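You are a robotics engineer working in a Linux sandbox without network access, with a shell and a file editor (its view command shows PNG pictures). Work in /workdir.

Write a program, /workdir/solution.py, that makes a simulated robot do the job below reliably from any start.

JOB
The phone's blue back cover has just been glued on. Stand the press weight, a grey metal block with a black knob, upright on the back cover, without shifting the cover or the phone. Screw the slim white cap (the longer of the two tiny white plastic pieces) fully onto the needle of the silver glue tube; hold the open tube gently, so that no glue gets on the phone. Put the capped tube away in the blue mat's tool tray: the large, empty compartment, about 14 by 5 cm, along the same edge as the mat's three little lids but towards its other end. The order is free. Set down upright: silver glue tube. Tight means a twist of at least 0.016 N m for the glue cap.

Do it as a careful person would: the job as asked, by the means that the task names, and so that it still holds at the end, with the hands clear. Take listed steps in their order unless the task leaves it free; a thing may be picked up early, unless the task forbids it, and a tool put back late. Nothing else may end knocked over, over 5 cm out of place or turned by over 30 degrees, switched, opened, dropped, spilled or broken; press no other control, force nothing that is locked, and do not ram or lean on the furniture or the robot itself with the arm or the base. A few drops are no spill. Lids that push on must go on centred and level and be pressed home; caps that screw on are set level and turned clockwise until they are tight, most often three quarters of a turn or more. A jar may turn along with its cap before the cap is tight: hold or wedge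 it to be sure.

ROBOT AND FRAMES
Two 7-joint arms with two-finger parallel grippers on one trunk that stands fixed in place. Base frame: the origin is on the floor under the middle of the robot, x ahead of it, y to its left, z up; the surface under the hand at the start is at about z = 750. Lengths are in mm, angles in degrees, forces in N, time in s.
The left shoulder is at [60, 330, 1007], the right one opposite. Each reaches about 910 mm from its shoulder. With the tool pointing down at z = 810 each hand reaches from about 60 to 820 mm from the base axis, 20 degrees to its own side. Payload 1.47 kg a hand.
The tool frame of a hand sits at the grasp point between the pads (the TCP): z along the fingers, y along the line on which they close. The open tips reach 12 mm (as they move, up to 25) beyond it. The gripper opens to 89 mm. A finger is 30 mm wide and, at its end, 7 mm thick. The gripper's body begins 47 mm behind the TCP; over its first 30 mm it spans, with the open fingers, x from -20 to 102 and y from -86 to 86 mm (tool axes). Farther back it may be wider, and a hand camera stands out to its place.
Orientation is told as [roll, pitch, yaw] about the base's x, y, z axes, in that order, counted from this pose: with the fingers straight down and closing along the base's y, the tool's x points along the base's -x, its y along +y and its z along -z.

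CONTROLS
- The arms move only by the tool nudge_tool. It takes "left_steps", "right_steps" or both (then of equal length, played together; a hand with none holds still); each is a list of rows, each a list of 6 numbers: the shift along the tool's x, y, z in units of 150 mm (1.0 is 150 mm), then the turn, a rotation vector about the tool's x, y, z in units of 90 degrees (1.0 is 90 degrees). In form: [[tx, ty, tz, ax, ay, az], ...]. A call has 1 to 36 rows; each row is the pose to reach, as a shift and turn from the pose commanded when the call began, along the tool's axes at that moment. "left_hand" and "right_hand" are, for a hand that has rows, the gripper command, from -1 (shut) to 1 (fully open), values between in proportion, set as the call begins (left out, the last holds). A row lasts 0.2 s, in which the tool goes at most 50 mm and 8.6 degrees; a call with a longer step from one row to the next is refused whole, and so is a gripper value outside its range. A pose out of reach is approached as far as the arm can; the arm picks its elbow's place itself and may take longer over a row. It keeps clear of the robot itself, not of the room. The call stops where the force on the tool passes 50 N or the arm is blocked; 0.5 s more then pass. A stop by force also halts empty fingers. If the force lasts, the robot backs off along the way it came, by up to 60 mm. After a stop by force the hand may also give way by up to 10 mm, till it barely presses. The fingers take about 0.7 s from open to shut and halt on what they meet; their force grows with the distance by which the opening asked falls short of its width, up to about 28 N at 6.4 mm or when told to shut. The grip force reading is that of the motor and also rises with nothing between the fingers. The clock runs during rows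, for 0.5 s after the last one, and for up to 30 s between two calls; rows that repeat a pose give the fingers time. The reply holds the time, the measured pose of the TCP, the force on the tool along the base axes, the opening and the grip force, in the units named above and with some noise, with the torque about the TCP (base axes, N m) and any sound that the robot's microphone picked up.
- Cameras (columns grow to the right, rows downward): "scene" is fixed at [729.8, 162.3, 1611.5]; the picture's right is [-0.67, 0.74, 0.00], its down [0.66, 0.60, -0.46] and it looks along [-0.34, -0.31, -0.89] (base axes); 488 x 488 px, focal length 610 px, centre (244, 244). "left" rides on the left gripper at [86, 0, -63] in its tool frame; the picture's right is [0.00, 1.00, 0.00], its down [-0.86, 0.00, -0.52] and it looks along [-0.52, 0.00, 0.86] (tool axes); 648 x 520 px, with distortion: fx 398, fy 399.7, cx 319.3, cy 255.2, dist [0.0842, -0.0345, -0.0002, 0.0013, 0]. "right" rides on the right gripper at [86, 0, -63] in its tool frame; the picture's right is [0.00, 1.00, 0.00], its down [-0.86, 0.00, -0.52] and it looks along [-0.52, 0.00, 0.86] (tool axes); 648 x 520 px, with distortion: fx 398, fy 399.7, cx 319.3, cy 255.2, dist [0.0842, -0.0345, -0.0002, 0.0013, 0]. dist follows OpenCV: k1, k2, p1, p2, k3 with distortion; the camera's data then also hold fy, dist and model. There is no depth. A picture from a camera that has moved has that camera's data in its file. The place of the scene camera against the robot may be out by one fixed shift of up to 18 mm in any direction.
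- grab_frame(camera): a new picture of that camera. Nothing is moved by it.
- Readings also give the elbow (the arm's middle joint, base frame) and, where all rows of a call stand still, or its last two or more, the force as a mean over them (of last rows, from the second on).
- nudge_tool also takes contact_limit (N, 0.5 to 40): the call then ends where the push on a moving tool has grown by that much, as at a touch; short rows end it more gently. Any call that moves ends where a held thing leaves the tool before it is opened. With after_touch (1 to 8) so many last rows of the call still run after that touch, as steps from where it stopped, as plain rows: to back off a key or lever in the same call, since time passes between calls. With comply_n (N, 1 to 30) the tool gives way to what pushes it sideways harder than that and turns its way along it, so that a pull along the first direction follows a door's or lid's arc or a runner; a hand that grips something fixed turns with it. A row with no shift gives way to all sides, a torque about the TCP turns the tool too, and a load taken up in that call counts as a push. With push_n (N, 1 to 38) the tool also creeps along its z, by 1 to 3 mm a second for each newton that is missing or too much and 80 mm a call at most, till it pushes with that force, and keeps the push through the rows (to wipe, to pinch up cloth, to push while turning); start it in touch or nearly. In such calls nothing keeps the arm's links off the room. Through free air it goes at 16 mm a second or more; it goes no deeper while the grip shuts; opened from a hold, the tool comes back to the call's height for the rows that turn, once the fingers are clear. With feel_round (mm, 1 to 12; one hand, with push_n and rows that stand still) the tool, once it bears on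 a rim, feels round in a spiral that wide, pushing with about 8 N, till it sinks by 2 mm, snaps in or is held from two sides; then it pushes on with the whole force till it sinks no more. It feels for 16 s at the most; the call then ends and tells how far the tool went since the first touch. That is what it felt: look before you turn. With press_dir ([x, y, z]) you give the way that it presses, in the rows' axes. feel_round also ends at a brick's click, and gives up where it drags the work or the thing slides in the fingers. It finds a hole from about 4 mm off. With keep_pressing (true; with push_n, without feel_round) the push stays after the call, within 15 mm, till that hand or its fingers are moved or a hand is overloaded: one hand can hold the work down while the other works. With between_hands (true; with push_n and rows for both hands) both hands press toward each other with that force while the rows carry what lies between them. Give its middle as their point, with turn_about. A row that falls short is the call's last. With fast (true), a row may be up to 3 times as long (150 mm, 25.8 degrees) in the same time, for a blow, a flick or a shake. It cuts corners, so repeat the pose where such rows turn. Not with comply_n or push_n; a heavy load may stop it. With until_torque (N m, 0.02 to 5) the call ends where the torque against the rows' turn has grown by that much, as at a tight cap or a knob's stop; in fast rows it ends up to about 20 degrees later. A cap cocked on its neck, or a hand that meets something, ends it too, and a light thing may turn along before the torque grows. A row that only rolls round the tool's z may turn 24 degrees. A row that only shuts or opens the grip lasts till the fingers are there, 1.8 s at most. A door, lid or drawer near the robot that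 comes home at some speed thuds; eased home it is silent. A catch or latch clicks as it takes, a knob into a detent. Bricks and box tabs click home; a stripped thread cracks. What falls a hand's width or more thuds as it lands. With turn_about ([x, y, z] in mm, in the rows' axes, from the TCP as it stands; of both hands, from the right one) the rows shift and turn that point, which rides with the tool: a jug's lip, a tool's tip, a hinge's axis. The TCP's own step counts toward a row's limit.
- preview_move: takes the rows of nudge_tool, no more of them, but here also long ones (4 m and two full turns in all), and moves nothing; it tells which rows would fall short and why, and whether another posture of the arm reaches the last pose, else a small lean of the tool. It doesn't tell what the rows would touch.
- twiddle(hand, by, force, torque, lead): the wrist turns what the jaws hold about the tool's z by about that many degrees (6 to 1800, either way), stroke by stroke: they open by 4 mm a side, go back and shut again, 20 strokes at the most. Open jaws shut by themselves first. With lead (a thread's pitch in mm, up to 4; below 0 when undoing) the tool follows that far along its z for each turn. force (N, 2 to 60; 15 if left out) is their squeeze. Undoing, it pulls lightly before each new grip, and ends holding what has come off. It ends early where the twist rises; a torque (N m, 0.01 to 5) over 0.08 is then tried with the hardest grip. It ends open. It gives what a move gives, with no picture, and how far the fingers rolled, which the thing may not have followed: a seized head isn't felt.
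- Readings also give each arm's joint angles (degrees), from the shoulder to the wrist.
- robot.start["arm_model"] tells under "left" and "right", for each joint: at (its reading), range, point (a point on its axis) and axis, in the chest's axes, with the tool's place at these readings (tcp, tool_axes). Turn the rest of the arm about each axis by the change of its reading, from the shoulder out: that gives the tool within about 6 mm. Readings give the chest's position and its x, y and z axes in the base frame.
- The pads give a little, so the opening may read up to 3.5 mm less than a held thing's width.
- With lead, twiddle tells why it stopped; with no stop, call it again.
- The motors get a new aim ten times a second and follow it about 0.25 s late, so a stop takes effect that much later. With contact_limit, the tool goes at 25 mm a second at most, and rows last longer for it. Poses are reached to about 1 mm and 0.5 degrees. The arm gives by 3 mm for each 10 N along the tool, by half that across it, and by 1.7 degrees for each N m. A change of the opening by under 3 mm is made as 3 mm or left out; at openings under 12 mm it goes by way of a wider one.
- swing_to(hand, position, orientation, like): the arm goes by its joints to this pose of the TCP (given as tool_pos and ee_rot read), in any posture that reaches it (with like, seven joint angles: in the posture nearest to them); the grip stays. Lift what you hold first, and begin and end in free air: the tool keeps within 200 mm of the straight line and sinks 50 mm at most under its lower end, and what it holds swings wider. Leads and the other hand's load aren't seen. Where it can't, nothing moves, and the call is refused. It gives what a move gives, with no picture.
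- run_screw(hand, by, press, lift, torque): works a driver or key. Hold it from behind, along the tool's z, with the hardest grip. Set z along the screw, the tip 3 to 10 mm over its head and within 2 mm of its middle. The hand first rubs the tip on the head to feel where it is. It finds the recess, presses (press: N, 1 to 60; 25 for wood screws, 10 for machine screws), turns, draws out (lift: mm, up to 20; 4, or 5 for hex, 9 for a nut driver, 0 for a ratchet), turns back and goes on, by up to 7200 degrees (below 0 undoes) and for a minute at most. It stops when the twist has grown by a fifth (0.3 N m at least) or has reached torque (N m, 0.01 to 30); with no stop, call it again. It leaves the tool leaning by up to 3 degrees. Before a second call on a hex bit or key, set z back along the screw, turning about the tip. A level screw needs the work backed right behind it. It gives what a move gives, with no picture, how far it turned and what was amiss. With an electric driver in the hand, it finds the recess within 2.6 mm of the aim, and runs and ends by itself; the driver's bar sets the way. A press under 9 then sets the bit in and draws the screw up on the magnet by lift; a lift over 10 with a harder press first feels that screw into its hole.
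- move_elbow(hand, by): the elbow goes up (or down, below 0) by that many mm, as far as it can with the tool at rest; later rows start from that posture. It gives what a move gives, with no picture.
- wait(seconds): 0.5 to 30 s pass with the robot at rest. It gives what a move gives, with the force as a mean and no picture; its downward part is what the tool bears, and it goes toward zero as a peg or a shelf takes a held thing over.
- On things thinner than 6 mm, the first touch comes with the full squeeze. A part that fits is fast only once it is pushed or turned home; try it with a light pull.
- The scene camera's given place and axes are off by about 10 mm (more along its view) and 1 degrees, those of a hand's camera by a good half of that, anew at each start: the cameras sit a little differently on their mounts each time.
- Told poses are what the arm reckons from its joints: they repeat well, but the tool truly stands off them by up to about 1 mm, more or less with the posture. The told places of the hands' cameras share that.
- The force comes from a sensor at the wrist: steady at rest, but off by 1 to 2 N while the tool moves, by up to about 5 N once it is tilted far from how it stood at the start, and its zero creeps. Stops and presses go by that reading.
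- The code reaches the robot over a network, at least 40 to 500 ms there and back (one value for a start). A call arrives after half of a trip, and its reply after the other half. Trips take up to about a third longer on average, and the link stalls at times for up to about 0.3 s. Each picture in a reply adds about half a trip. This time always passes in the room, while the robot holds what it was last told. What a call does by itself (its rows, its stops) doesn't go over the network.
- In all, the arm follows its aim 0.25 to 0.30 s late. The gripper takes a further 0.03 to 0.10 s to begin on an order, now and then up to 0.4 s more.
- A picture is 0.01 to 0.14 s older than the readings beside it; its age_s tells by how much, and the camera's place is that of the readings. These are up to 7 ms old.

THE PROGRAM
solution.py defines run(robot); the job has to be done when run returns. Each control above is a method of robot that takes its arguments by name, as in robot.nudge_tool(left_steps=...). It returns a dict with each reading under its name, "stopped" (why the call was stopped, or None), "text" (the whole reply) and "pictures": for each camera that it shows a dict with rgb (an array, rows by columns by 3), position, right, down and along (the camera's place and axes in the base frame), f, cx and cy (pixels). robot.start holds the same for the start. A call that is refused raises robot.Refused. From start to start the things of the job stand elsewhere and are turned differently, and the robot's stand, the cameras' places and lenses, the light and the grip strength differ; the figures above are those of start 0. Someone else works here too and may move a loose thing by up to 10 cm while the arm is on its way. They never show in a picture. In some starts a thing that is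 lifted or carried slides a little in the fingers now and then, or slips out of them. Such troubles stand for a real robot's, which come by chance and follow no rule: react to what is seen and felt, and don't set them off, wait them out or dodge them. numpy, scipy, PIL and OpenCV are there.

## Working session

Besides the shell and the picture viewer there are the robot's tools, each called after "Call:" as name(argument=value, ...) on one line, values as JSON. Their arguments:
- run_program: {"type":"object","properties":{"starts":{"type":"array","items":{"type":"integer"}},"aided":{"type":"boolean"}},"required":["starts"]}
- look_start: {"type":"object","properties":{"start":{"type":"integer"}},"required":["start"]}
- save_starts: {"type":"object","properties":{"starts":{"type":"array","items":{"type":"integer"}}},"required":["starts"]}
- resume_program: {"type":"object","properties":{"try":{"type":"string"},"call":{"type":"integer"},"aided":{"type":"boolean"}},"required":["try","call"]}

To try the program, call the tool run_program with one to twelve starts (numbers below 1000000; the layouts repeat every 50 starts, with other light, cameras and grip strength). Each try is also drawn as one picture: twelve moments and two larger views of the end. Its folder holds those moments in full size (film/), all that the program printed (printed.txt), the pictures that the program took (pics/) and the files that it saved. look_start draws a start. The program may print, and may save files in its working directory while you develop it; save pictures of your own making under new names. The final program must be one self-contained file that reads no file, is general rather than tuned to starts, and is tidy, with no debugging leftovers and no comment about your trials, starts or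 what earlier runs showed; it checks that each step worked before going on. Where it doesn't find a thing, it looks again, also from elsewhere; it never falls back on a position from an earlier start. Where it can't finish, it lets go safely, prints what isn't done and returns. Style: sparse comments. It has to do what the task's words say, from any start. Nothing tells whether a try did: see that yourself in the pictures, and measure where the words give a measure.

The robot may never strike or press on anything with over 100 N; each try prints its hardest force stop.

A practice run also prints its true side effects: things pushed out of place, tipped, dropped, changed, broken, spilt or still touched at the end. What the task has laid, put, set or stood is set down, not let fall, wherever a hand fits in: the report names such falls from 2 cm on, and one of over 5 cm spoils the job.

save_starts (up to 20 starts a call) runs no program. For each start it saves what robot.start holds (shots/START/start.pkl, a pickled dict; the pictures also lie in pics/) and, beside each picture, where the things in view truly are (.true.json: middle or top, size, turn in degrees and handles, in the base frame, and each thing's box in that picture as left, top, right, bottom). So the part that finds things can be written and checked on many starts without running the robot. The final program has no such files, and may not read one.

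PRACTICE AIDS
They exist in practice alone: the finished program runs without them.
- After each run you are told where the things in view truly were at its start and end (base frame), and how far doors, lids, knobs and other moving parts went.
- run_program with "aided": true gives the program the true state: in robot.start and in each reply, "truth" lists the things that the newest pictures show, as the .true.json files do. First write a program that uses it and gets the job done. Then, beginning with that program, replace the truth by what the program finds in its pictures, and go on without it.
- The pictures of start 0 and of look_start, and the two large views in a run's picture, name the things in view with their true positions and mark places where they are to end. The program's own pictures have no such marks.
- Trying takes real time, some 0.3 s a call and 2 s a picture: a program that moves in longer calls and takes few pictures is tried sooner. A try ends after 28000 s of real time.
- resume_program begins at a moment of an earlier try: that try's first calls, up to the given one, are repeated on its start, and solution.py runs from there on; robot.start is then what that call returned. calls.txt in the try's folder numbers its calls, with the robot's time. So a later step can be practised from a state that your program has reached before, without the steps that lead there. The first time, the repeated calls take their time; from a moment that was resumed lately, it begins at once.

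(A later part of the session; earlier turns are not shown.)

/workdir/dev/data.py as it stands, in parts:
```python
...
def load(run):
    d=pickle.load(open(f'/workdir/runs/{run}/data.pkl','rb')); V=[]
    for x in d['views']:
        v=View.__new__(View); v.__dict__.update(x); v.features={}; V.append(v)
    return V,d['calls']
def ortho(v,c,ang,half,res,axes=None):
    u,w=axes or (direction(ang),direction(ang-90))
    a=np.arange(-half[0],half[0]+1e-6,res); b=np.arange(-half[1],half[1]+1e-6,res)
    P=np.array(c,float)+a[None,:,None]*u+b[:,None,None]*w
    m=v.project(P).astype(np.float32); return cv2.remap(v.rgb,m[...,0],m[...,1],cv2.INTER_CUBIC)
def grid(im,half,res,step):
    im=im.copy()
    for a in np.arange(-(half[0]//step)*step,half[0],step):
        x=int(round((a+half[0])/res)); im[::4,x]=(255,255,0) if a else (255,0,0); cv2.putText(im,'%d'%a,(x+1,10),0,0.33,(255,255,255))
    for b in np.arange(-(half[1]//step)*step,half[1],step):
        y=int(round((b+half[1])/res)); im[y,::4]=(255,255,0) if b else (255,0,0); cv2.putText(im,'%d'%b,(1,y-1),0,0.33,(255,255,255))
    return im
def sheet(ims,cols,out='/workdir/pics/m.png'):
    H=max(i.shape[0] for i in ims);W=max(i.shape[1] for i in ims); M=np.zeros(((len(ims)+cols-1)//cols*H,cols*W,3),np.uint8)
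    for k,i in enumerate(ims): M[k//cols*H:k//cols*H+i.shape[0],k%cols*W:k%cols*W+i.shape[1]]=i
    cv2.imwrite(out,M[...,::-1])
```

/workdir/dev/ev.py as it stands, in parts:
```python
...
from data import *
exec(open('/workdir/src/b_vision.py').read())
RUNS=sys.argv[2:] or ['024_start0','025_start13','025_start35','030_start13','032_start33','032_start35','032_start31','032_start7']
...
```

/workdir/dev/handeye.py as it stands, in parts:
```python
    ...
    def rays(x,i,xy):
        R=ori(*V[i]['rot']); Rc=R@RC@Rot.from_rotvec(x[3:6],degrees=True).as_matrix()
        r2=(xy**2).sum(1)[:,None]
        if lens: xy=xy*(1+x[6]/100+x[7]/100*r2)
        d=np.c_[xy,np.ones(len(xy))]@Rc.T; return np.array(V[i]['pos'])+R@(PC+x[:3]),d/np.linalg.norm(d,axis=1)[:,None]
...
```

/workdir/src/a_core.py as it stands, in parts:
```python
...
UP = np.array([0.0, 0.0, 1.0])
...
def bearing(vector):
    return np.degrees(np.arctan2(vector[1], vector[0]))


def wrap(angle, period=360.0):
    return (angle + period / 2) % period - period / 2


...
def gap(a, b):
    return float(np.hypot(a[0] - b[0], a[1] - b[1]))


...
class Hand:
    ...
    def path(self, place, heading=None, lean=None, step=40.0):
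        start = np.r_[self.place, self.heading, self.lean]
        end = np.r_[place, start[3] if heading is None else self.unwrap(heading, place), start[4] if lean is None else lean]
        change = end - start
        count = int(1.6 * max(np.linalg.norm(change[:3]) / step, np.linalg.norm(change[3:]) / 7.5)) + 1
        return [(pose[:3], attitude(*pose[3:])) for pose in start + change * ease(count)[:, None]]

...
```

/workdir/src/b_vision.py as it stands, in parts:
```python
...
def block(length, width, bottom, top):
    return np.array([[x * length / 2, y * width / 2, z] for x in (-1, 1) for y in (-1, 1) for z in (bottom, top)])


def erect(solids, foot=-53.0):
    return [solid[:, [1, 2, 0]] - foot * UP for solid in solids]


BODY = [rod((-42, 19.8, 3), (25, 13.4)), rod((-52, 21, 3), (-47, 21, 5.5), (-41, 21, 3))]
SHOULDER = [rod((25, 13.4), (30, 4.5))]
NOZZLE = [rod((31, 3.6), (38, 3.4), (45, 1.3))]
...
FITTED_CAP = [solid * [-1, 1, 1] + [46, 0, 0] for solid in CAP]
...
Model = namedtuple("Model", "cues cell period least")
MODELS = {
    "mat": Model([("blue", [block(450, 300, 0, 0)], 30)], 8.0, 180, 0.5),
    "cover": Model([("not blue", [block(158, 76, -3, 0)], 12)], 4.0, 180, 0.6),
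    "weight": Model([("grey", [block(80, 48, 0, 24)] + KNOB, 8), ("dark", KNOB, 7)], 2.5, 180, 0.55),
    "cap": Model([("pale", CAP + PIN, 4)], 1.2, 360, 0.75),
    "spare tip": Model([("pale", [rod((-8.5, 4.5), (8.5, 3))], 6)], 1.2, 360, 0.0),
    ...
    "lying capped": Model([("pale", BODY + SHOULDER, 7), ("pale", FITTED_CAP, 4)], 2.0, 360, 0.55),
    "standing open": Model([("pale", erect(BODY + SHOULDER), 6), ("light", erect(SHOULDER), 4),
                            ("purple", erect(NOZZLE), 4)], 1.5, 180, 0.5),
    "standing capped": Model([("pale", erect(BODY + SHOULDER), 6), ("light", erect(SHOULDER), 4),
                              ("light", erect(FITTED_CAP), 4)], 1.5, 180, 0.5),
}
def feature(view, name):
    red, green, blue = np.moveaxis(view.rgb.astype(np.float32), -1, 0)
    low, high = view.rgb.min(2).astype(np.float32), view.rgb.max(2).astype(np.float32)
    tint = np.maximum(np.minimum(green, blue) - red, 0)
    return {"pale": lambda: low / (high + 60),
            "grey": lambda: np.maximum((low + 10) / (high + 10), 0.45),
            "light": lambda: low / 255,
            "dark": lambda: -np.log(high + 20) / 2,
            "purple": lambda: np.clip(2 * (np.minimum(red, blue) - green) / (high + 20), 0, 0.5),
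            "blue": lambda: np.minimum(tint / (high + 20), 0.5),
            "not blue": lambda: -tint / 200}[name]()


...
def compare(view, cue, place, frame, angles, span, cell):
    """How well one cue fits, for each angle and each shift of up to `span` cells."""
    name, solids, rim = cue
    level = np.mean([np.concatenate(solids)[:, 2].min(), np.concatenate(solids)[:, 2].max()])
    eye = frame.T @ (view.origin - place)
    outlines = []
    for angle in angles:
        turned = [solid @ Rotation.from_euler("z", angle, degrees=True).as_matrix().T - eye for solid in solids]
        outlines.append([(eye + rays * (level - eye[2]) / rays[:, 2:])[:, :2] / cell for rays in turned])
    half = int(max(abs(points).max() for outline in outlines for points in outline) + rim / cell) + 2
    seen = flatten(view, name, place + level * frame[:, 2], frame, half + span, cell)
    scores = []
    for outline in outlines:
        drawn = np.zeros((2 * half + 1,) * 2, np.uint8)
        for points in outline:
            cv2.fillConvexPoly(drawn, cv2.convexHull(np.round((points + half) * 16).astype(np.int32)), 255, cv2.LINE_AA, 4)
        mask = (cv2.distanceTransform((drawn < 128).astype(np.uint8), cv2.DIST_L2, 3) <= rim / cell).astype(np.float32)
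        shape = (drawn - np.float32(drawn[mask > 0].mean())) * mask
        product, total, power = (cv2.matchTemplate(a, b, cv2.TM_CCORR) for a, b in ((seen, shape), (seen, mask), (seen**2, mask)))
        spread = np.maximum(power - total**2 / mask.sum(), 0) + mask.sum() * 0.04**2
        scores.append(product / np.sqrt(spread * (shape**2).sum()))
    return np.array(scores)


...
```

```bash
cd /workdir; python3 - <<'E'
s=open('src/b_vision.py').read()
s=s.replace("""    level = np.mean([np.concatenate(solids)[:, 2].min(), np.concatenate(solids)[:, 2].max()])
    eye = frame.T @ (view.origin - place)
""","""    level = np.mean([np.concatenate(solids)[:, 2].min(), np.concatenate(solids)[:, 2].max()])
    eye = frame.T @ (view.origin - place)
    drop = max(eye[2] - level, 1.0)
""").replace("(eye + rays * (level - eye[2]) / rays[:, 2:])[:, :2]","(eye + rays * drop / np.maximum(-rays[:, 2:], drop / 2))[:, :2]")
open('src/b_vision.py','w').write(s)
E
(ulimit -v 4000000; python3 -u dev/ev.py 'tube,nozzle,up nozzle,up capped' 024_start0 030_start13 032_start33 032_start35 032_start31 032_start7 2>&1 | cut -c5-)
```

```text
start0 tube 1 z1179 d [-0.9 -0.6] da 0 sc 0.71 tilt 90 others [0.65 0.47 0.49] 1.7s
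start0 tube 2 z950 d [-0.7 -0.2] da 1 sc 0.80 tilt 90 others [0.56 0.4  0.45] 1.2s
start0 nozzle 3 z846 d [-0.2 -1.7] da 0 sc 0.73 tilt 90 others [0.44 0.29 0.43] 3.8s
start0 nozzle 4 z806 d [-0.1 -3. ] da 1 sc 0.66 tilt 90 others [0.45 0.26 0.36] 4.9s
start0 up nozzle 8 z930 d [-0.5 -0.4] da 11 sc 0.70 tilt 0 all [0.16 0.32 0.7  0.42] 1.2s
start0 up nozzle 14 z930 d [-0.6 -0.3] da 9 sc 0.70 tilt 0 all [0.19 0.32 0.7  0.41] 1.2s
start0 up nozzle 16 z929 d [-0.6 -0.5] da -4 sc 0.70 tilt 0 all [0.18 0.32 0.7  0.41] 1.2s
start0 up nozzle 18 z929 d [-0.3 -0.6] da 9 sc 0.70 tilt 0 all [0.19 0.32 0.7  0.42] 1.2s
start0 up capped 22 z930 d [-1.  -0.2] da -7 sc 0.66 tilt 0 all [0.17 0.33 0.44 0.66] 1.2s
start0 up capped 30 z973 d [-0.1 -1.7] da 43 sc 0.62 tilt 0 all [0.28 0.46 0.48 0.62] 0.9s
start0 up capped 31 z973 d [ 1.7 -1.2] da -20 sc 0.68 tilt 0 all [0.28 0.39 0.5  0.68] 1.8s
start0 up capped 32 z935 d [ 0.4 -0.8] da -25 sc 0.61 tilt 0 all [0.27 0.47 0.5  0.61] 1.0s
start0 up capped 39 z980 d [-0.9 -1.4] da 16 sc 0.64 tilt 0 all [0.28 0.33 0.46 0.64] 0.9s
start13 tube 1 z1187 d [-2.3  1.1] da 0 sc 0.76 tilt 90 others [0.65 0.47 0.51] 1.6s
start13 tube 3 z969 d [-1.1 -0.6] da 0 sc 0.80 tilt 90 others [0.56 0.44 0.48] 1.1s
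start13 nozzle 4 z869 d [-0.9 -1.2] da 0 sc 0.76 tilt 90 others [0.58 0.3  0.39] 2.9s
start13 nozzle 5 z828 d [-0.8 -2.2] da 0 sc 0.72 tilt 90 others [0.5  0.08 0.18] 8.2s
start13 up nozzle 8 z943 d [-0.2 -2. ] da 14 sc 0.72 tilt 0 all [0.27 0.32 0.72 0.47] 1.1s
start13 up nozzle 14 z943 d [-0.1 -1.7] da 2 sc 0.72 tilt 0 all [0.28 0.35 0.72 0.47] 1.1s
start13 up capped 18 z943 d [-0.3 -0.3] da 13 sc 0.74 tilt 0 all [0.24 0.31 0.45 0.74] 1.1s
start13 up capped 19 z987 d [-0.8 -0.5] da 38 sc 0.64 tilt 0 all [0.26 0.44 0.47 0.64] 0.9s
start13 up capped 20 z987 d [ 0.6 -0.1] da -22 sc 0.68 tilt 0 all [0.27 0.38 0.49 0.68] 1.8s
start13 up capped 21 z941 d [-0.1  0.2] da -22 sc 0.55 tilt 0 all [0.26 0.48 0.5  0.55] 1.0s
start13 up capped 24 z989 d [9.4 7.4] da -72 sc 0.46 tilt 78 all [0.45 0.75 0.41 0.46] 0.8s
start13 up capped 31 z987 d [23.5 -6.6] da -42 sc 0.38 tilt 78 all [0.45 0.79 0.34 0.38] 0.9s
start13 up capped 32 z987 d [8.  3.7] da 68 sc 0.47 tilt 78 all [0.43 0.81 0.4  0.47] 1.8s
start13 up capped 33 z941 d [20.1 32.1] da 61 sc 0.49 tilt 78 all [0.42 0.81 0.41 0.49] 0.9s
start13 up capped 37 z981 d [ 3.9 -9.1] da -90 sc 0.21 tilt 78 all [0.44 0.78 0.18 0.21] 1.1s
start33 tube 1 z1185 d [-0.2  0. ] da 0 sc 0.76 tilt 90 others [0.65 0.47 0.5 ] 1.7s
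start33 tube 3 z968 d [0.6 0.4] da 0 sc 0.82 tilt 90 others [0.58 0.46 0.51] 1.2s
start33 nozzle 4 z868 d [ 3.4 -1.3] da 6 sc 0.61 tilt 90 others [0.52 0.21 0.32] 5.3s
start33 tube 5 z969 d [ 1.3 -0.4] da 2 sc 0.80 tilt 90 others [0.59 0.35 0.4 ] 1.2s
start33 nozzle 6 z868 d [ 0.7 -1.7] da 1 sc 0.77 tilt 90 others [0.49 0.28 0.32] 4.3s
start33 nozzle 7 z827 d [ 1.2 -2.3] da 1 sc 0.72 tilt 90 others [0.47 0.17 0.3 ] 5.5s
start33 tube 9 z969 d [0.1 0.2] da 0 sc 0.81 tilt 90 others [0.59 0.43 0.55] 1.2s
start33 nozzle 10 z868 d [ 0.4 -1.6] da 0 sc 0.76 tilt 90 others [0.5  0.28 0.34] 4.8s
start33 nozzle 11 z827 d [ 0.4 -2.4] da 0 sc 0.72 tilt 90 others [0.46 0.14 0.43] 8.6s
start33 up nozzle 14 z942 d [-0.  -1.3] da 8 sc 0.75 tilt 0 all [0.28 0.34 0.75 0.49] 1.2s
start33 up nozzle 20 z942 d [-0.  -1.4] da -9 sc 0.74 tilt 0 all [0.28 0.31 0.74 0.48] 1.2s
start33 up nozzle 22 z942 d [-0.2 -1.5] da 3 sc 0.74 tilt 0 all [0.34 0.32 0.74 0.48] 1.2s
start33 up capped 26 z942 d [-0.3  0.2] da 8 sc 0.73 tilt 0 all [0.23 0.32 0.49 0.73] 1.2s
start35 tube 1 z1180 d [-1.2  1.4] da -1 sc 0.77 tilt 90 others [0.64 0.49 0.53] 1.8s
start35 tube 3 z962 d [0.1 0.6] da 0 sc 0.82 tilt 90 others [0.57 0.45 0.51] 1.3s
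start35 nozzle 4 z864 d [-0.2 -1.4] da 0 sc 0.78 tilt 90 others [0.56 0.21 0.33] 4.2s
start35 nozzle 5 z823 d [-0.3 -1.4] da 0 sc 0.73 tilt 90 others [0.51 0.17 0.25] 6.9s
start35 up nozzle 8 z936 d [ 0.4 -1.2] da 9 sc 0.75 tilt 0 all [0.28 0.33 0.75 0.52] 1.2s
start35 up nozzle 14 z936 d [ 0.2 -1. ] da -3 sc 0.75 tilt 0 all [0.29 0.35 0.75 0.5 ] 1.2s
start35 up capped 18 z936 d [ 0.5 -0.2] da 2 sc 0.74 tilt 0 all [0.25 0.32 0.45 0.74] 1.2s
start35 up capped 30 z982 d [ 0.3 -0.8] da 40 sc 0.63 tilt 0 all [0.28 0.44 0.47 0.63] 1.0s
start35 up capped 31 z982 d [2.5 0.4] da -24 sc 0.69 tilt 0 all [0.28 0.4  0.49 0.69] 1.9s
start35 up capped 32 z935 d [1.2 0.1] da -25 sc 0.65 tilt 0 all [0.28 0.46 0.49 0.65] 1.1s
start35 up capped 38 z979 d [-0.5 -0.3] da 22 sc 0.67 tilt 0 all [0.28 0.46 0.49 0.67] 1.0s
start31 tube 1 z1183 d [0.  0.2] da -1 sc 0.74 tilt 90 others [0.65 0.46 0.47] 1.8s
start31 tube 3 z965 d [ 0.8 -0.1] da 0 sc 0.81 tilt 90 others [0.57 0.44 0.52] 1.3s
start31 nozzle 4 z870 d [ 2. -1.] da 2 sc 0.58 tilt 90 others [0.56 0.23 0.33] 6.4s
start31 tube 5 z965 d [2.2 0.4] da 3 sc 0.74 tilt 90 others [0.52 0.32 0.42] 1.4s
start31 nozzle 6 z870 d [ 1.3 -1.4] da 0 sc 0.76 tilt 90 others [0.52 0.29 0.37] 5.5s
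start31 nozzle 7 z830 d [ 1.4 -2.3] da 0 sc 0.72 tilt 90 others [0.46 0.21 0.24] 10.7s
start31 up nozzle 10 z936 d [ 0.2 -2.9] da 1 sc 0.70 tilt 0 all [0.2  0.32 0.7  0.38] 1.2s
start31 up nozzle 16 z936 d [ 0.2 -2.7] da 5 sc 0.69 tilt 0 all [0.21 0.33 0.69 0.37] 1.2s
start31 up nozzle 18 z936 d [ 0.2 -2.5] da -9 sc 0.68 tilt 0 all [0.18 0.32 0.68 0.37] 1.2s
start31 up capped 22 z936 d [ 0.1 -1.6] da 4 sc 0.70 tilt 0 all [0.2  0.33 0.43 0.7 ] 1.2s
start7 tube 1 z1181 d [-0.7  0.1] da -1 sc 0.71 tilt 90 others [0.65 0.46 0.51] 1.7s
start7 tube 3 z963 d [ 0.9 -0.6] da 0 sc 0.78 tilt 90 others [0.57 0.39 0.5 ] 1.2s
start7 nozzle 4 z864 d [ 0.2 -1.7] da 0 sc 0.74 tilt 90 others [0.52 0.25 0.34] 5.3s
start7 nozzle 5 z825 d [ 0.3 -2.4] da 0 sc 0.70 tilt 90 others [0.5  0.19 0.09] 10.2s
start7 up nozzle 8 z937 d [-0.3 -2.1] da 6 sc 0.70 tilt 0 all [0.25 0.3  0.7  0.42] 1.2s
start7 up nozzle 14 z937 d [-0.3 -1.7] da 9 sc 0.70 tilt 0 all [0.26 0.31 0.7  0.42] 1.2s
start7 up capped 18 z937 d [-0.1 -1.7] da 9 sc 0.71 tilt 0 all [0.23 0.31 0.42 0.71] 1.3s
start7 up capped 25 z982 d [-0.5 -1. ] da 36 sc 0.64 tilt 0 all [0.27 0.4  0.47 0.64] 1.0s
start7 up capped 26 z982 d [ 0.9 -0.3] da -21 sc 0.66 tilt 0 all [0.28 0.38 0.5  0.66] 1.9s
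start7 up capped 27 z935 d [ 1.5 -0.9] da -23 sc 0.62 tilt 0 all [0.28 0.43 0.49 0.62] 1.0s
start7 up capped 31 z984 d [ 0.3 -1.1] da -46 sc 0.63 tilt 0 all [0.31 0.41 0.47 0.63] 0.9s
```

```bash
cd /workdir; cat > dev/t1.py <<'E'
import sys; sys.path.insert(0,'dev')
from data import *
V,C=load('032_start35')
ims=[V[k].rgb[120:520,120:520] for k in (30,31,32,35,36,38)]
v=V[1]; t=np.array(v.meta['truth']['mat tool tray']['top']); print(t, v.meta['truth']['phone back cover']['centre'])
ims.append(grid(ortho(v,t,-90,(100,100),.5),(100,100),.5,20)[:400,:400])
ims.append(grid(ortho(V[38],t,-90,(100,100),.5),(100,100),.5,20)[:400,:400])
sheet(ims,4)
c=np.array(v.meta['truth']['phone back cover']['centre'])+[26,-56,-9]
cv2.imwrite('pics/n.png',grid(ortho(v,c,-90,(260,180),.5),(260,180),.5,25)[...,::-1])
E
python3 dev/t1.py
```

```text
[672. -87. 753.] [534.0, 75.0, 762.0]
```

View /workdir/pics/m.png

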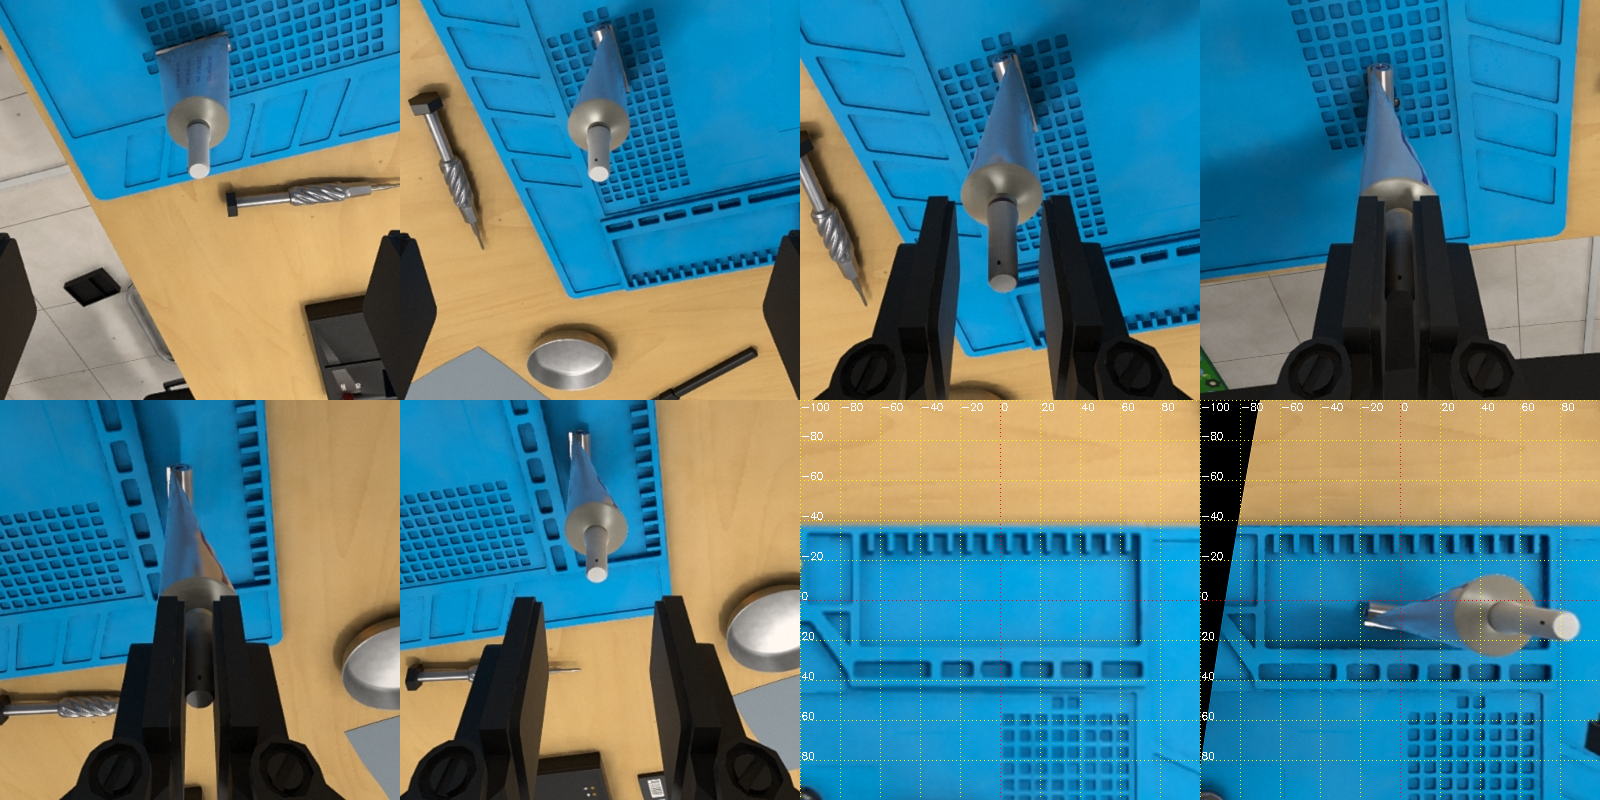

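View /workdir/pics/n.png

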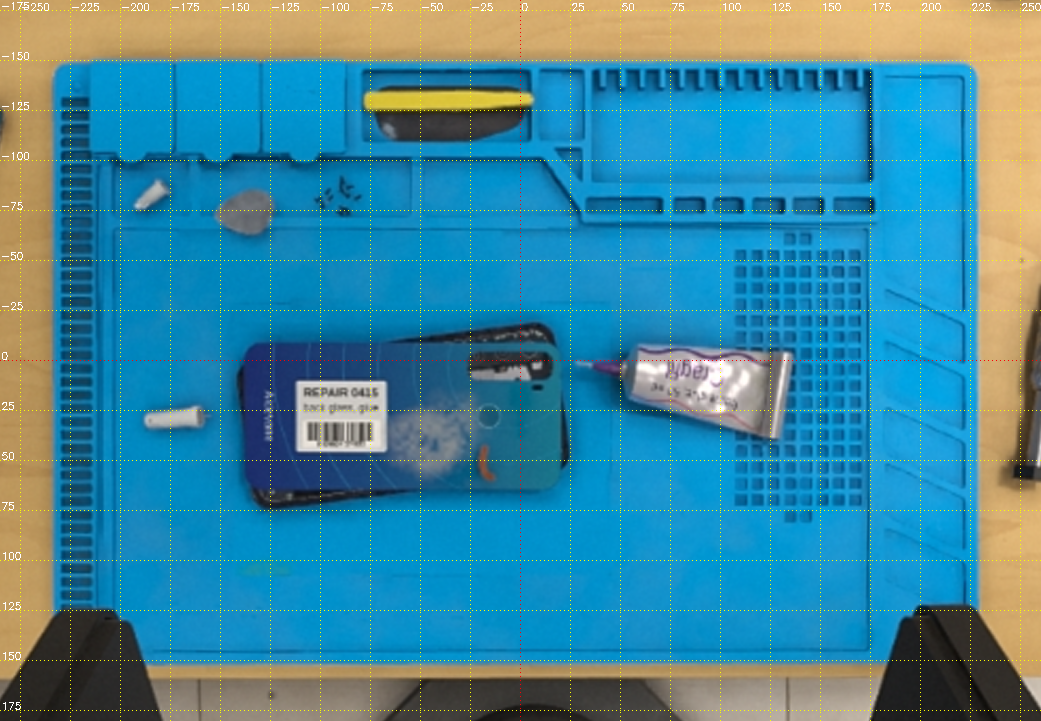

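```bash
cd /workdir; cut -c1-210 runs/032_start35/log.txt; grep -E 'stroke|check' runs/032_start7/log.txt runs/030_start13/log.txt | cut -c1-210; ls runs/032_start35; tail -5 runs/032_start35/printed.txt | cut -c1-300
```

```text
44 squeezed r [553.9 -42.1 781.3] h81 l-12 w 31.6 g 5.6 F [0.  0.2 0.5] Tz -0.01 | [551, -62, 766] y171 t90 [533, 189, 757] y-175 t92
49 erect None r [ 509.5 -142.2  831.8] h90 l78 w 31.6 g 6.7 F [-0.1 -0.1 -0.4] Tz -0.02 | [510, -127, 813] y-180 t0 [533, 189, 757] y-175 t92
52 touch True r [ 510.2 -141.3  825.4] h90 l78 w 31.6 g 6.2 F [0.2 0.1 0.3] Tz 0.01 | [510, -127, 806] y-180 t0 [533, 189, 757] y-175 t92
68 mat True l [531.5 202.  781.5] h-85 l45 w 21.4 g 0.0 F [-0.4  0.6  0.5] Tz 0.04 | [510, -127, 806] y-180 t0 [533, 189, 757] y-175 t92
73 cap lifted l [531.7 201.5 817.2] h-85 l45 w 8.2 g 27.6 F [-0.3  0.4 -0.1] Tz 0.02 | [510, -127, 806] y-180 t0 [533, 188, 792] y-175 t92
84 off [ 0. -1.  0.] model [-1.  -1.9  0. ] l [ 483.8 -127.1  894.9] h-180 l-48 w 8.2 g 28.0 F [0.  0.8 0. ] Tz -0.09 | [510, -127, 806] y-180 t0 [510, -126, 884] y90 t0
89 enter False l [ 484.8 -127.4  868. ] h-180 l-48 w 8.2 g 28.2 F [-0.3  0.3  0.3] Tz -0.04 | [510, -127, 806] y-180 t0 [511, -127, 857] y90 t0
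91 seat True l [ 484.5 -127.7  863.6] h-180 l-48 w 8.2 g 27.3 F [0.  0.2 0.6] Tz -0.03 | [510, -128, 806] y-180 t0 [510, -128, 852] y90 t0
94 released l [ 484.5 -127.7  863.6] h-180 l-48 w 26.5 g 0.1 F [0.  0.3 0.1] Tz -0.03 | [510, -128, 806] y-180 t0 [510, -128, 852] y90 t0
126 knob r [ 874.4 -233.6  806.7] h7 l45 w 22.2 g 27.8 F [-0.1  0.9  0.3] Tz 0.02 | [885, -233, 776] y-171 t0 [534, 75, 762] y-90 t1
129 lifted r [ 873.9 -233.7  841.2] h7 l45 w 22.2 g 27.4 F [-0.1 -0.1 -7.1] Tz -0.03 | [885, -233, 810] y-171 t0 [534, 75, 762] y-90 t1
132 TROUBLE the right hand lost what it held r [749.5 -72.5 842.3] h51 l45 w 0.0 g 22.8 F [-0.3  0.1  0. ] Tz -0.04 | [510, -128, 806] y-180 t0 [510, -128, 852] y90 t0
156 knob r [ 782.9 -114.5  806.4] h7 l45 w 24.2 g 28.1 F [0.2 0.6 0.5] Tz 0.02 | [793, -114, 776] y-151 t0 [534, 75, 762] y-90 t1
158 lifted r [ 782.2 -114.2  840.9] h7 l45 w 24.2 g 28.0 F [ 0.1  0.  -7. ] Tz -0.02 | [793, -113, 811] y-151 t0 [534, 75, 762] y-90 t1
165 over r [529.3  65.3 831. ] h68 l45 w 24.2 g 28.2 F [ 0.   0.1 -7.1] Tz -0.02 | [534, 75, 801] y-90 t0 [534, 75, 762] y-90 t1
169 down True r [529.9  65.2 819.7] h68 l45 w 24.2 g 27.9 F [ 0.2  0.  -6.8] Tz 0.0 | [534, 75, 789] y-90 t0 [534, 75, 762] y-90 t1
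170 down more r [530.4  65.7 819.5] h68 l45 w 24.2 g 28.1 F [ 0.3  0.8 -3.2] Tz 0.02 | [535, 75, 789] y-90 t1 [534, 75, 762] y-90 t1
193 stroke 200 None r [ 510.8 -128.1  871.9] h-36 l0 w 9.0 g 27.8 F [-1.1 -0.5  5.8] Tz -0.01 | [511, -128, 806] y178 t0 [511, -128, 851] y-110 t0
195 open r [ 510.8 -128.1  871.9] h-36 l0 w 21.4 g 0.2 F [-0.1  0.1 -0.2] Tz -0.01 | [510, -128, 806] y178 t0 [510, -128, 851] y-110 t0
205 stroke 376 None r [ 511.3 -128.6  867.9] h-12 l0 w 8.6 g 27.9 F [ 1.1 -1.2  6.4] Tz -0.01 | [510, -129, 806] y177 t0 [510, -128, 851] y74 t0
208 open r [ 511.  -128.6  867.9] h-12 l0 w 22.2 g 0.0 F [-0.1  0.1 -0.2] Tz -0.01 | [509, -128, 806] y177 t0 [509, -128, 851] y74 t0
217 stroke 549 stopped in row 16 (right hand): the tor r [ 509.8 -128.2  866.8] h-9 l0 w 8.2 g 28.1 F [ 0.1 -0.2  0.1] Tz 0.0 | [509, -128, 806] y171 t0 [509, -128, 850] y-99 t0
219 check r [ 510.  -127.3  866.7] h-17 l0 w 8.2 g 28.1 F [-0.8  0.5  5.5] Tz 0.04 | [509, -127, 806] y164 t1 [509, -127, 850] y-107 t0
221 tube lifted r [ 509.9 -127.6  887.6] h-17 l1 w 8.2 g 28.2 F [ 0.1  0.1 -0.5] Tz -0.02 | [509, -128, 826] y164 t0 [509, -128, 871] y-107 t0
231 tray True r [672.2 -87.6 866.8] h81 l0 w 8.2 g 27.6 F [0.  0.1 0.3] Tz -0.01 | [672, -90, 806] y-99 t0 [672, -89, 850] y-9 t0
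235 stowed r [671.8 -88.8 917.4] h81 l0 w 30.4 g 0.0 F [ 0.1  0.1 -0.2] Tz -0.01 | [672, -90, 806] y-99 t0 [672, -90, 850] y-9 t0
runs/032_start7/log.txt:163 stroke 8 stopped in row 3 (right hand): the torque r [ 491.4 -226.2  873.4] h145 l-0 w 8.8 g 24.4 F [-0.3  0.4  0.1] Tz -0.01 | [491, -226, 806] y-176 t0 [491, -226, 852] y82 t0
runs/032_start7/log.txt:165 check r [ 492.6 -225.9  873.3] h137 l-0 w 8.8 g 23.8 F [-2.2 -0.2  7. ] Tz -0.01 | [492, -226, 806] y-176 t1 [493, -226, 852] y74 t0
runs/030_start13/log.txt:105 stroke 299 None r [ 440.8 -173.7  872.2] h-128 l0 w 8.6 g 28.2 F [-0.3 -0.6  5.3] Tz -0.01 | [441, -174, 806] y177 t0 [441, -174, 851] y150 t0
runs/030_start13/log.txt:118 stroke 540 stopped in row 23 (right hand): the tor r [ 441.4 -175.1  867.7] h-68 l0 w 9.0 g 27.7 F [-0.1 -0.3  0.7] Tz -0.01 | [442, -174, 806] y178 t0 [442, -174, 850] y-88 t0
runs/030_start13/log.txt:120 check r [ 441.8 -173.8  867.4] h-76 l0 w 9.0 g 27.7 F [-1.9 -0.2  5.6] Tz 0.0 | [442, -173, 806] y173 t0 [442, -173, 850] y-96 t0
runs/030_start13/log.txt:122 check r [ 442.1 -173.7  867.2] h-84 l-0 w 9.0 g 27.9 F [-1.3  0.4  5.4] Tz 0.01 | [443, -172, 806] y166 t2 [443, -173, 850] y-104 t1
runs/030_start13/log.txt:124 check r [ 442.6 -173.   867.2] h-92 l0 w 9.0 g 28.0 F [-1.7  0.8  7. ] Tz 0.01 | [444, -171, 805] y160 t2 [443, -172, 850] y-110 t1
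runs/030_start13/log.txt:125 check open r [ 441.5 -174.6  863.5] h-92 l0 w 21.4 g 0.0 F [ 0.1 -0.1  0.2] Tz 0.0 | [426, -219, 762] y160 t78 [411, -259, 771] y-108 t78
calls.txt
data.pkl
film
film.png
log.txt
pics
printed.txt
solution.py
the right hand lost what it held
```

```bash
cd /workdir; python3 - <<'E'
s=open('src/b_vision.py').read()
s=s.replace('block(450, 300, 0, 0)','block(460, 300, 0, 0)')
s=s.replace('''    "standing open": Model([("pale", erect(BODY + SHOULDER), 6), ("light", erect(SHOULDER), 4),
                            ("purple", erect(NOZZLE), 4)], 1.5, 180, 0.5),
    "standing capped": Model([("pale", erect(BODY + SHOULDER), 6), ("light", erect(SHOULDER), 4),
                              ("light", erect(FITTED_CAP), 4)], 1.5, 180, 0.5),''','''    "standing open": Model([("not mat", erect(BODY), 6), ("pale", erect(SHOULDER), 4),
                            ("purple", erect(NOZZLE), 4)], 1.5, 180, 0.5),
    "standing capped": Model([("not mat", erect(BODY), 6), ("pale", erect(SHOULDER + FITTED_CAP), 4),
                              ("light", erect(FITTED_CAP), 4)], 1.5, 180, 0.5),
    "body": Model([("not mat", erect(BODY), 6)], 1.5, 180, 0.5),''')
s=s.replace('''            "light":''','''            "not mat": lambda: np.minimum(3 * low / (high + 60), 0.6),
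            "light":''')
open('src/b_vision.py','w').write(s)
E
(ulimit -v 4000000; python3 -u dev/ev.py 'mat,up nozzle,up capped' 024_start0 032_start35 032_start31 032_start7 2>&1 | cut -c5-)
cat > dev/t2.py <<'E'
import sys; sys.path.insert(0,'dev')
from data import *
exec(open('/workdir/src/b_vision.py').read())
for r in ['024_start0','032_start35','032_start7','025_start35']:
    V,C=load(r)
    for k,v in enumerate(V):
        t=v.meta['truth'].get('glue tube')
        if v.meta['side']=='right' and t and t['tilt']<10 and gap(v.meta['place'],t['centre'])<5 and v.meta['place'][2]>860:
            c=np.array(t['centre'])-53*UP
            sc=compare(v,MODELS['body'].cues[0],c,np.eye(3),t['yaw']+np.arange(-90,90,10.),2,1.0).max((1,2))
            print(r,k,'w%.0f'%v.meta['width'],'rel %.0f'%wrap(t['yaw']-bearing(v.origin-c),180),'err',sc.argmax()*10-90,(sc*100).astype(int))
E
python3 dev/t2.py
```

```text
start0 mat 0 z1612 d [-10.2 -10.7] da -1 sc 0.73 0.3s
start0 mat 1 z1179 d [-1.7 -1.6] da 0 sc 0.84 0.2s
start0 up nozzle 8 z930 d [-0.5 -0.4] da 1 sc 0.79 tilt 0 all [0.16 0.32 0.79 0.37] 1.6s
start0 up nozzle 14 z930 d [-0.6 -0.3] da 2 sc 0.79 tilt 0 all [0.19 0.32 0.79 0.41] 1.7s
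start0 up nozzle 16 z929 d [-0.6 -0.5] da 2 sc 0.79 tilt 0 all [0.18 0.32 0.79 0.43] 1.7s
start0 up nozzle 18 z929 d [-0.6 -0.6] da -1 sc 0.79 tilt 0 all [0.19 0.32 0.79 0.45] 1.7s
start0 up capped 22 z930 d [-1.  -0.1] da 0 sc 0.75 tilt 0 all [0.17 0.33 0.53 0.75] 1.5s
start0 up capped 30 z973 d [-0.1 -1.6] da -28 sc 0.67 tilt 0 all [0.28 0.46 0.53 0.67] 1.2s
start0 up capped 31 z973 d [ 1.7 -1.2] da -40 sc 0.75 tilt 0 all [0.28 0.39 0.55 0.75] 2.3s
start0 up capped 32 z935 d [ 0.1 -0.5] da -34 sc 0.66 tilt 0 all [0.27 0.47 0.54 0.66] 1.3s
start0 up capped 39 z980 d [-0.8 -1.1] da 17 sc 0.69 tilt 0 all [0.28 0.33 0.5  0.69] 1.1s
start35 mat 0 z1753 d [  9.4 -10.9] da -1 sc 0.87 0.2s
start35 mat 1 z1180 d [-0.8  2. ] da 0 sc 0.84 0.2s
start35 up nozzle 8 z936 d [ 0.5 -1.2] da 0 sc 0.82 tilt 0 all [0.28 0.32 0.82 0.51] 1.4s
start35 up nozzle 14 z936 d [ 0.3 -0.9] da 1 sc 0.82 tilt 0 all [0.29 0.32 0.82 0.49] 1.5s
start35 up capped 18 z936 d [ 0.5 -0. ] da 1 sc 0.85 tilt 0 all [0.28 0.32 0.53 0.85] 1.5s
start35 up capped 30 z982 d [ 0.2 -0.8] da -34 sc 0.69 tilt 0 all [0.28 0.44 0.51 0.69] 1.1s
start35 up capped 31 z982 d [2.5 0.6] da -49 sc 0.76 tilt 0 all [0.28 0.4  0.53 0.76] 2.3s
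start35 up capped 32 z935 d [1.1 0.2] da -40 sc 0.70 tilt 0 all [0.28 0.46 0.53 0.7 ] 1.4s
start35 up capped 38 z979 d [-0.7  0.2] da 31 sc 0.70 tilt 0 all [0.28 0.46 0.51 0.7 ] 1.3s
start31 mat 0 z1675 d [ 15.5 -10.8] da 1 sc 0.76 0.2s
start31 mat 1 z1183 d [0.6 0.8] da 0 sc 0.83 0.2s
start31 up nozzle 10 z936 d [ 0.4 -2.9] da 0 sc 0.79 tilt 0 all [0.2  0.32 0.79 0.34] 1.5s
start31 up nozzle 16 z936 d [ 0.2 -2.5] da 1 sc 0.78 tilt 0 all [0.21 0.33 0.78 0.33] 1.5s
start31 up nozzle 18 z936 d [ 0.1 -2.5] da 2 sc 0.78 tilt 0 all [0.21 0.32 0.78 0.37] 1.6s
start31 up capped 22 z936 d [ 0.2 -1.6] da -2 sc 0.83 tilt 0 all [0.16 0.29 0.53 0.83] 1.5s
start7 mat 0 z1765 d [10.2 27.1] da 0 sc 0.85 0.2s
start7 mat 1 z1181 d [-0.7  0.3] da 0 sc 0.85 0.2s
start7 up nozzle 8 z937 d [-0.5 -2.1] da -1 sc 0.80 tilt 0 all [0.25 0.3  0.8  0.41] 1.5s
start7 up nozzle 14 z937 d [-0.3 -1.6] da 1 sc 0.80 tilt 0 all [0.26 0.31 0.8  0.42] 1.7s
start7 up capped 18 z937 d [-0.1 -1.7] da 4 sc 0.84 tilt 0 all [0.23 0.32 0.53 0.84] 1.5s
start7 up capped 25 z982 d [-0.6 -1.1] da 17 sc 0.71 tilt 0 all [0.27 0.4  0.52 0.71] 1.2s
start7 up capped 26 z982 d [ 0.9 -0.2] da -24 sc 0.73 tilt 0 all [0.28 0.38 0.54 0.73] 2.3s
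start7 up capped 27 z935 d [ 1.3 -0.8] da -28 sc 0.69 tilt 0 all [0.28 0.28 0.55 0.69] 1.3s
start7 up capped 31 z984 d [ 0.3 -1.1] da 69 sc 0.69 tilt 0 all [0.31 0.41 0.5  0.69] 1.1s
024_start0 30 w89 rel -79 err -30 [58 58 59 64 69 75 77 77 75 75 76 75 72 68 63 60 58 58]
024_start0 31 w89 rel 11 err -40 [61 63 67 71 77 82 81 78 72 65 60 58 58 59 59 59 59 60]
024_start0 32 w24 rel 11 err -30 [56 58 61 65 71 77 79 75 70 63 58 56 56 55 55 55 54 54]
024_start0 33 w8 rel -51 err 0 [51 53 54 55 56 57 59 62 66 67 64 59 55 53 53 52 51 50]
024_start0 34 w9 rel 70 err 0 [49 49 49 48 48 50 56 63 68 71 70 67 64 62 60 56 52 50]
024_start0 35 w9 rel 74 err 10 [49 49 49 47 47 51 57 64 68 69 69 67 64 62 58 55 52 50]
024_start0 36 w9 rel 73 err 0 [48 48 48 47 47 50 57 65 70 72 72 70 68 66 62 57 53 49]
024_start0 37 w9 rel 73 err 10 [44 43 45 44 45 49 54 61 66 67 68 67 65 62 57 52 48 45]
024_start0 38 w9 rel 73 err 10 [45 44 45 44 44 48 54 59 62 63 64 63 61 58 54 50 48 45]
024_start0 39 w30 rel 74 err 10 [53 54 54 53 54 56 59 64 67 69 71 71 67 64 60 56 55 54]
032_start35 30 w89 rel -74 err -30 [54 55 58 63 69 73 75 73 71 71 71 70 68 65 61 57 55 54]
032_start35 31 w89 rel 17 err -40 [60 62 67 72 77 79 78 75 69 61 58 59 60 60 60 59 59 58]
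032_start35 32 w24 rel 16 err -40 [57 59 64 69 74 78 78 75 69 62 58 59 60 58 57 55 55 55]
032_start35 33 w9 rel 34 err 10 [48 48 47 45 47 51 54 56 59 61 62 59 55 51 48 47 47 48]
032_start35 34 w9 rel 9 err 20 [42 43 44 46 45 42 40 43 49 56 63 63 59 53 47 44 42 42]
032_start35 35 w8 rel 0 err 20 [44 44 45 47 49 49 46 47 50 57 64 66 65 59 53 49 46 45]
032_start35 36 w8 rel 0 err 20 [47 46 46 46 46 46 44 45 49 55 62 64 64 60 54 51 49 48]
032_start35 37 w8 rel 0 err 20 [43 43 43 43 43 43 43 44 48 54 61 65 64 59 53 49 46 44]
032_start35 38 w30 rel -1 err 20 [51 51 50 50 51 50 50 51 56 62 70 74 74 70 64 59 55 52]
032_start7 25 w89 rel -63 err 20 [61 65 70 74 75 74 73 70 69 70 73 75 75 71 67 64 62 61]
032_start7 26 w89 rel 27 err -30 [69 72 76 77 77 79 80 79 74 68 64 63 64 64 64 65 66 67]
032_start7 27 w25 rel 27 err -30 [67 70 75 79 80 81 81 79 74 68 63 62 61 61 61 61 63 64]
032_start7 28 w9 rel 40 err -20 [67 68 68 66 67 70 74 74 71 67 63 62 61 61 62 62 64 65]
032_start7 29 w9 rel 48 err 70 [64 59 55 53 55 59 63 65 64 62 61 61 62 64 65 66 67 67]
032_start7 30 w9 rel 49 err 80 [64 59 55 53 56 60 64 64 63 61 60 60 61 63 64 65 67 67]
032_start7 31 w30 rel 49 err 70 [70 66 64 63 65 68 72 72 69 67 66 68 71 73 74 74 74 73]
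```

```bash
cd /workdir; cat dev/g4.py; echo ------; cat dev/g5.py; echo -----; cut -c1-200 runs/033_start31/log.txt | head -30; cut -c1-260 runs/034_start33/log.txt | head -30
```

```text
def run(robot):
    robot=Spy(robot); rd=dict(robot.start); hand=Hand(robot,'right',rd); hand.mount=(CAMERA_PLACE,CAMERA_AXES)
    N=('glue tube','glue cap')
    hand.call('wait',seconds=1); note('start',hand,*N)
    p0=hand.place
    for push in (6,10,14,18):
        for k in range(2):
            s=hand.roll(10,2,hold=3,push_n=push); note('push %d %s'%(push,s),hand,*N)
        hand.move(p0+6*UP,lean=0); hand.call('wait',seconds=1); note('lifted',hand,*N)
        hand.move(p0)
------
def run(robot):
    robot=Spy(robot); rd=dict(robot.start); hand=Hand(robot,'right',rd); hand.mount=(CAMERA_PLACE,CAMERA_AXES)
    def say(tag): print(tag,hand.place.round(),'h%.0f l%.0f'%(hand.heading,hand.lean),hand.reading('joint angles').round(),hand.reading('elbow').round(),file=LOG,flush=True)
    say('start')
    goal=(np.array([400.,-380,1000]),90,0) if rd['clock']<125 else (np.array([887.,-320,920]),1,47)
    rows=[[float(v) for v in r] for r in hand.rows(hand.path(*goal)[:23])]
    print(robot.preview_move(right_steps=rows)['text'][:700],file=LOG)
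    rep=hand.call('nudge_tool',right_steps=rows); say('after')
    print(rep['stopped'],[l for l in rep['text'].split('\n') if not l.startswith(('left_','right_','clock','chest'))],file=LOG)
    try:
        hand.call('swing_to',hand='right',position=goal[0].tolist(),orientation=[0.,goal[2],goal[1]-180.]); say('swung')
    except robot.Refused as e: print('refused',e,file=LOG)
-----
start [443.  24. 943.] h0 l31 [ -98.  -28.  145.   92.  168.  -46. -120.] [ 113. -161. 1246.]
right hand would fall short: row 8, 9, 10, 11, 12, 13, 14, 15, 16, 17, 18, 19, 20, 21 (row 8: joint 3, 5 at its end (1 is at the shoulder); short by 11.0 mm and 3.0 degrees; another posture of the arm
after [430. -93. 959.] h26 l22 [-134.   -5.  169.  111.  176.  -42. -169.] [ 120. -283. 1295.]
None ['right hand out of reach, approached as far as the arm can: row 8 (row 8: joint 3, 5 at its end (1 is at the shoulder); short by 11.0 mm and 3.0 degrees)', "right joints allow a turn about the t
swung [ 400. -380. 1000.] h90 l0 [-71.  10.  70. 107. 170. -70.  92.] [ 128. -377. 1293.]
start [494. -25. 944.] h0 l31 [  57.   23.  -12.   94.  154.  -44. -117.] [ 156. -201. 1257.]
right hand would fall short: row 15, 16, 17, 18, 19, 20 (row 15: the arm is stretched; short by 29.0 mm and 1.0 degrees; another posture of the arm reaches the last pose)
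after [ 805. -261.  924.] h1 l44 [   0.   68.   41.   27.  127.  -50. -158.] [ 346. -294. 1082.]
None ['right hand out of reach, approached as far as the arm can: row 15 (row 15: the arm is stretched; short by 29.0 mm and 1.0 degrees)', "right joints allow a turn about the tool's z of: [340.0, -20.0]"]
swung [ 887. -320.  920.] h1 l47 [ 20.  56. -29.  66.  51.  19. -31.] [ 323. -263. 1130.]
```

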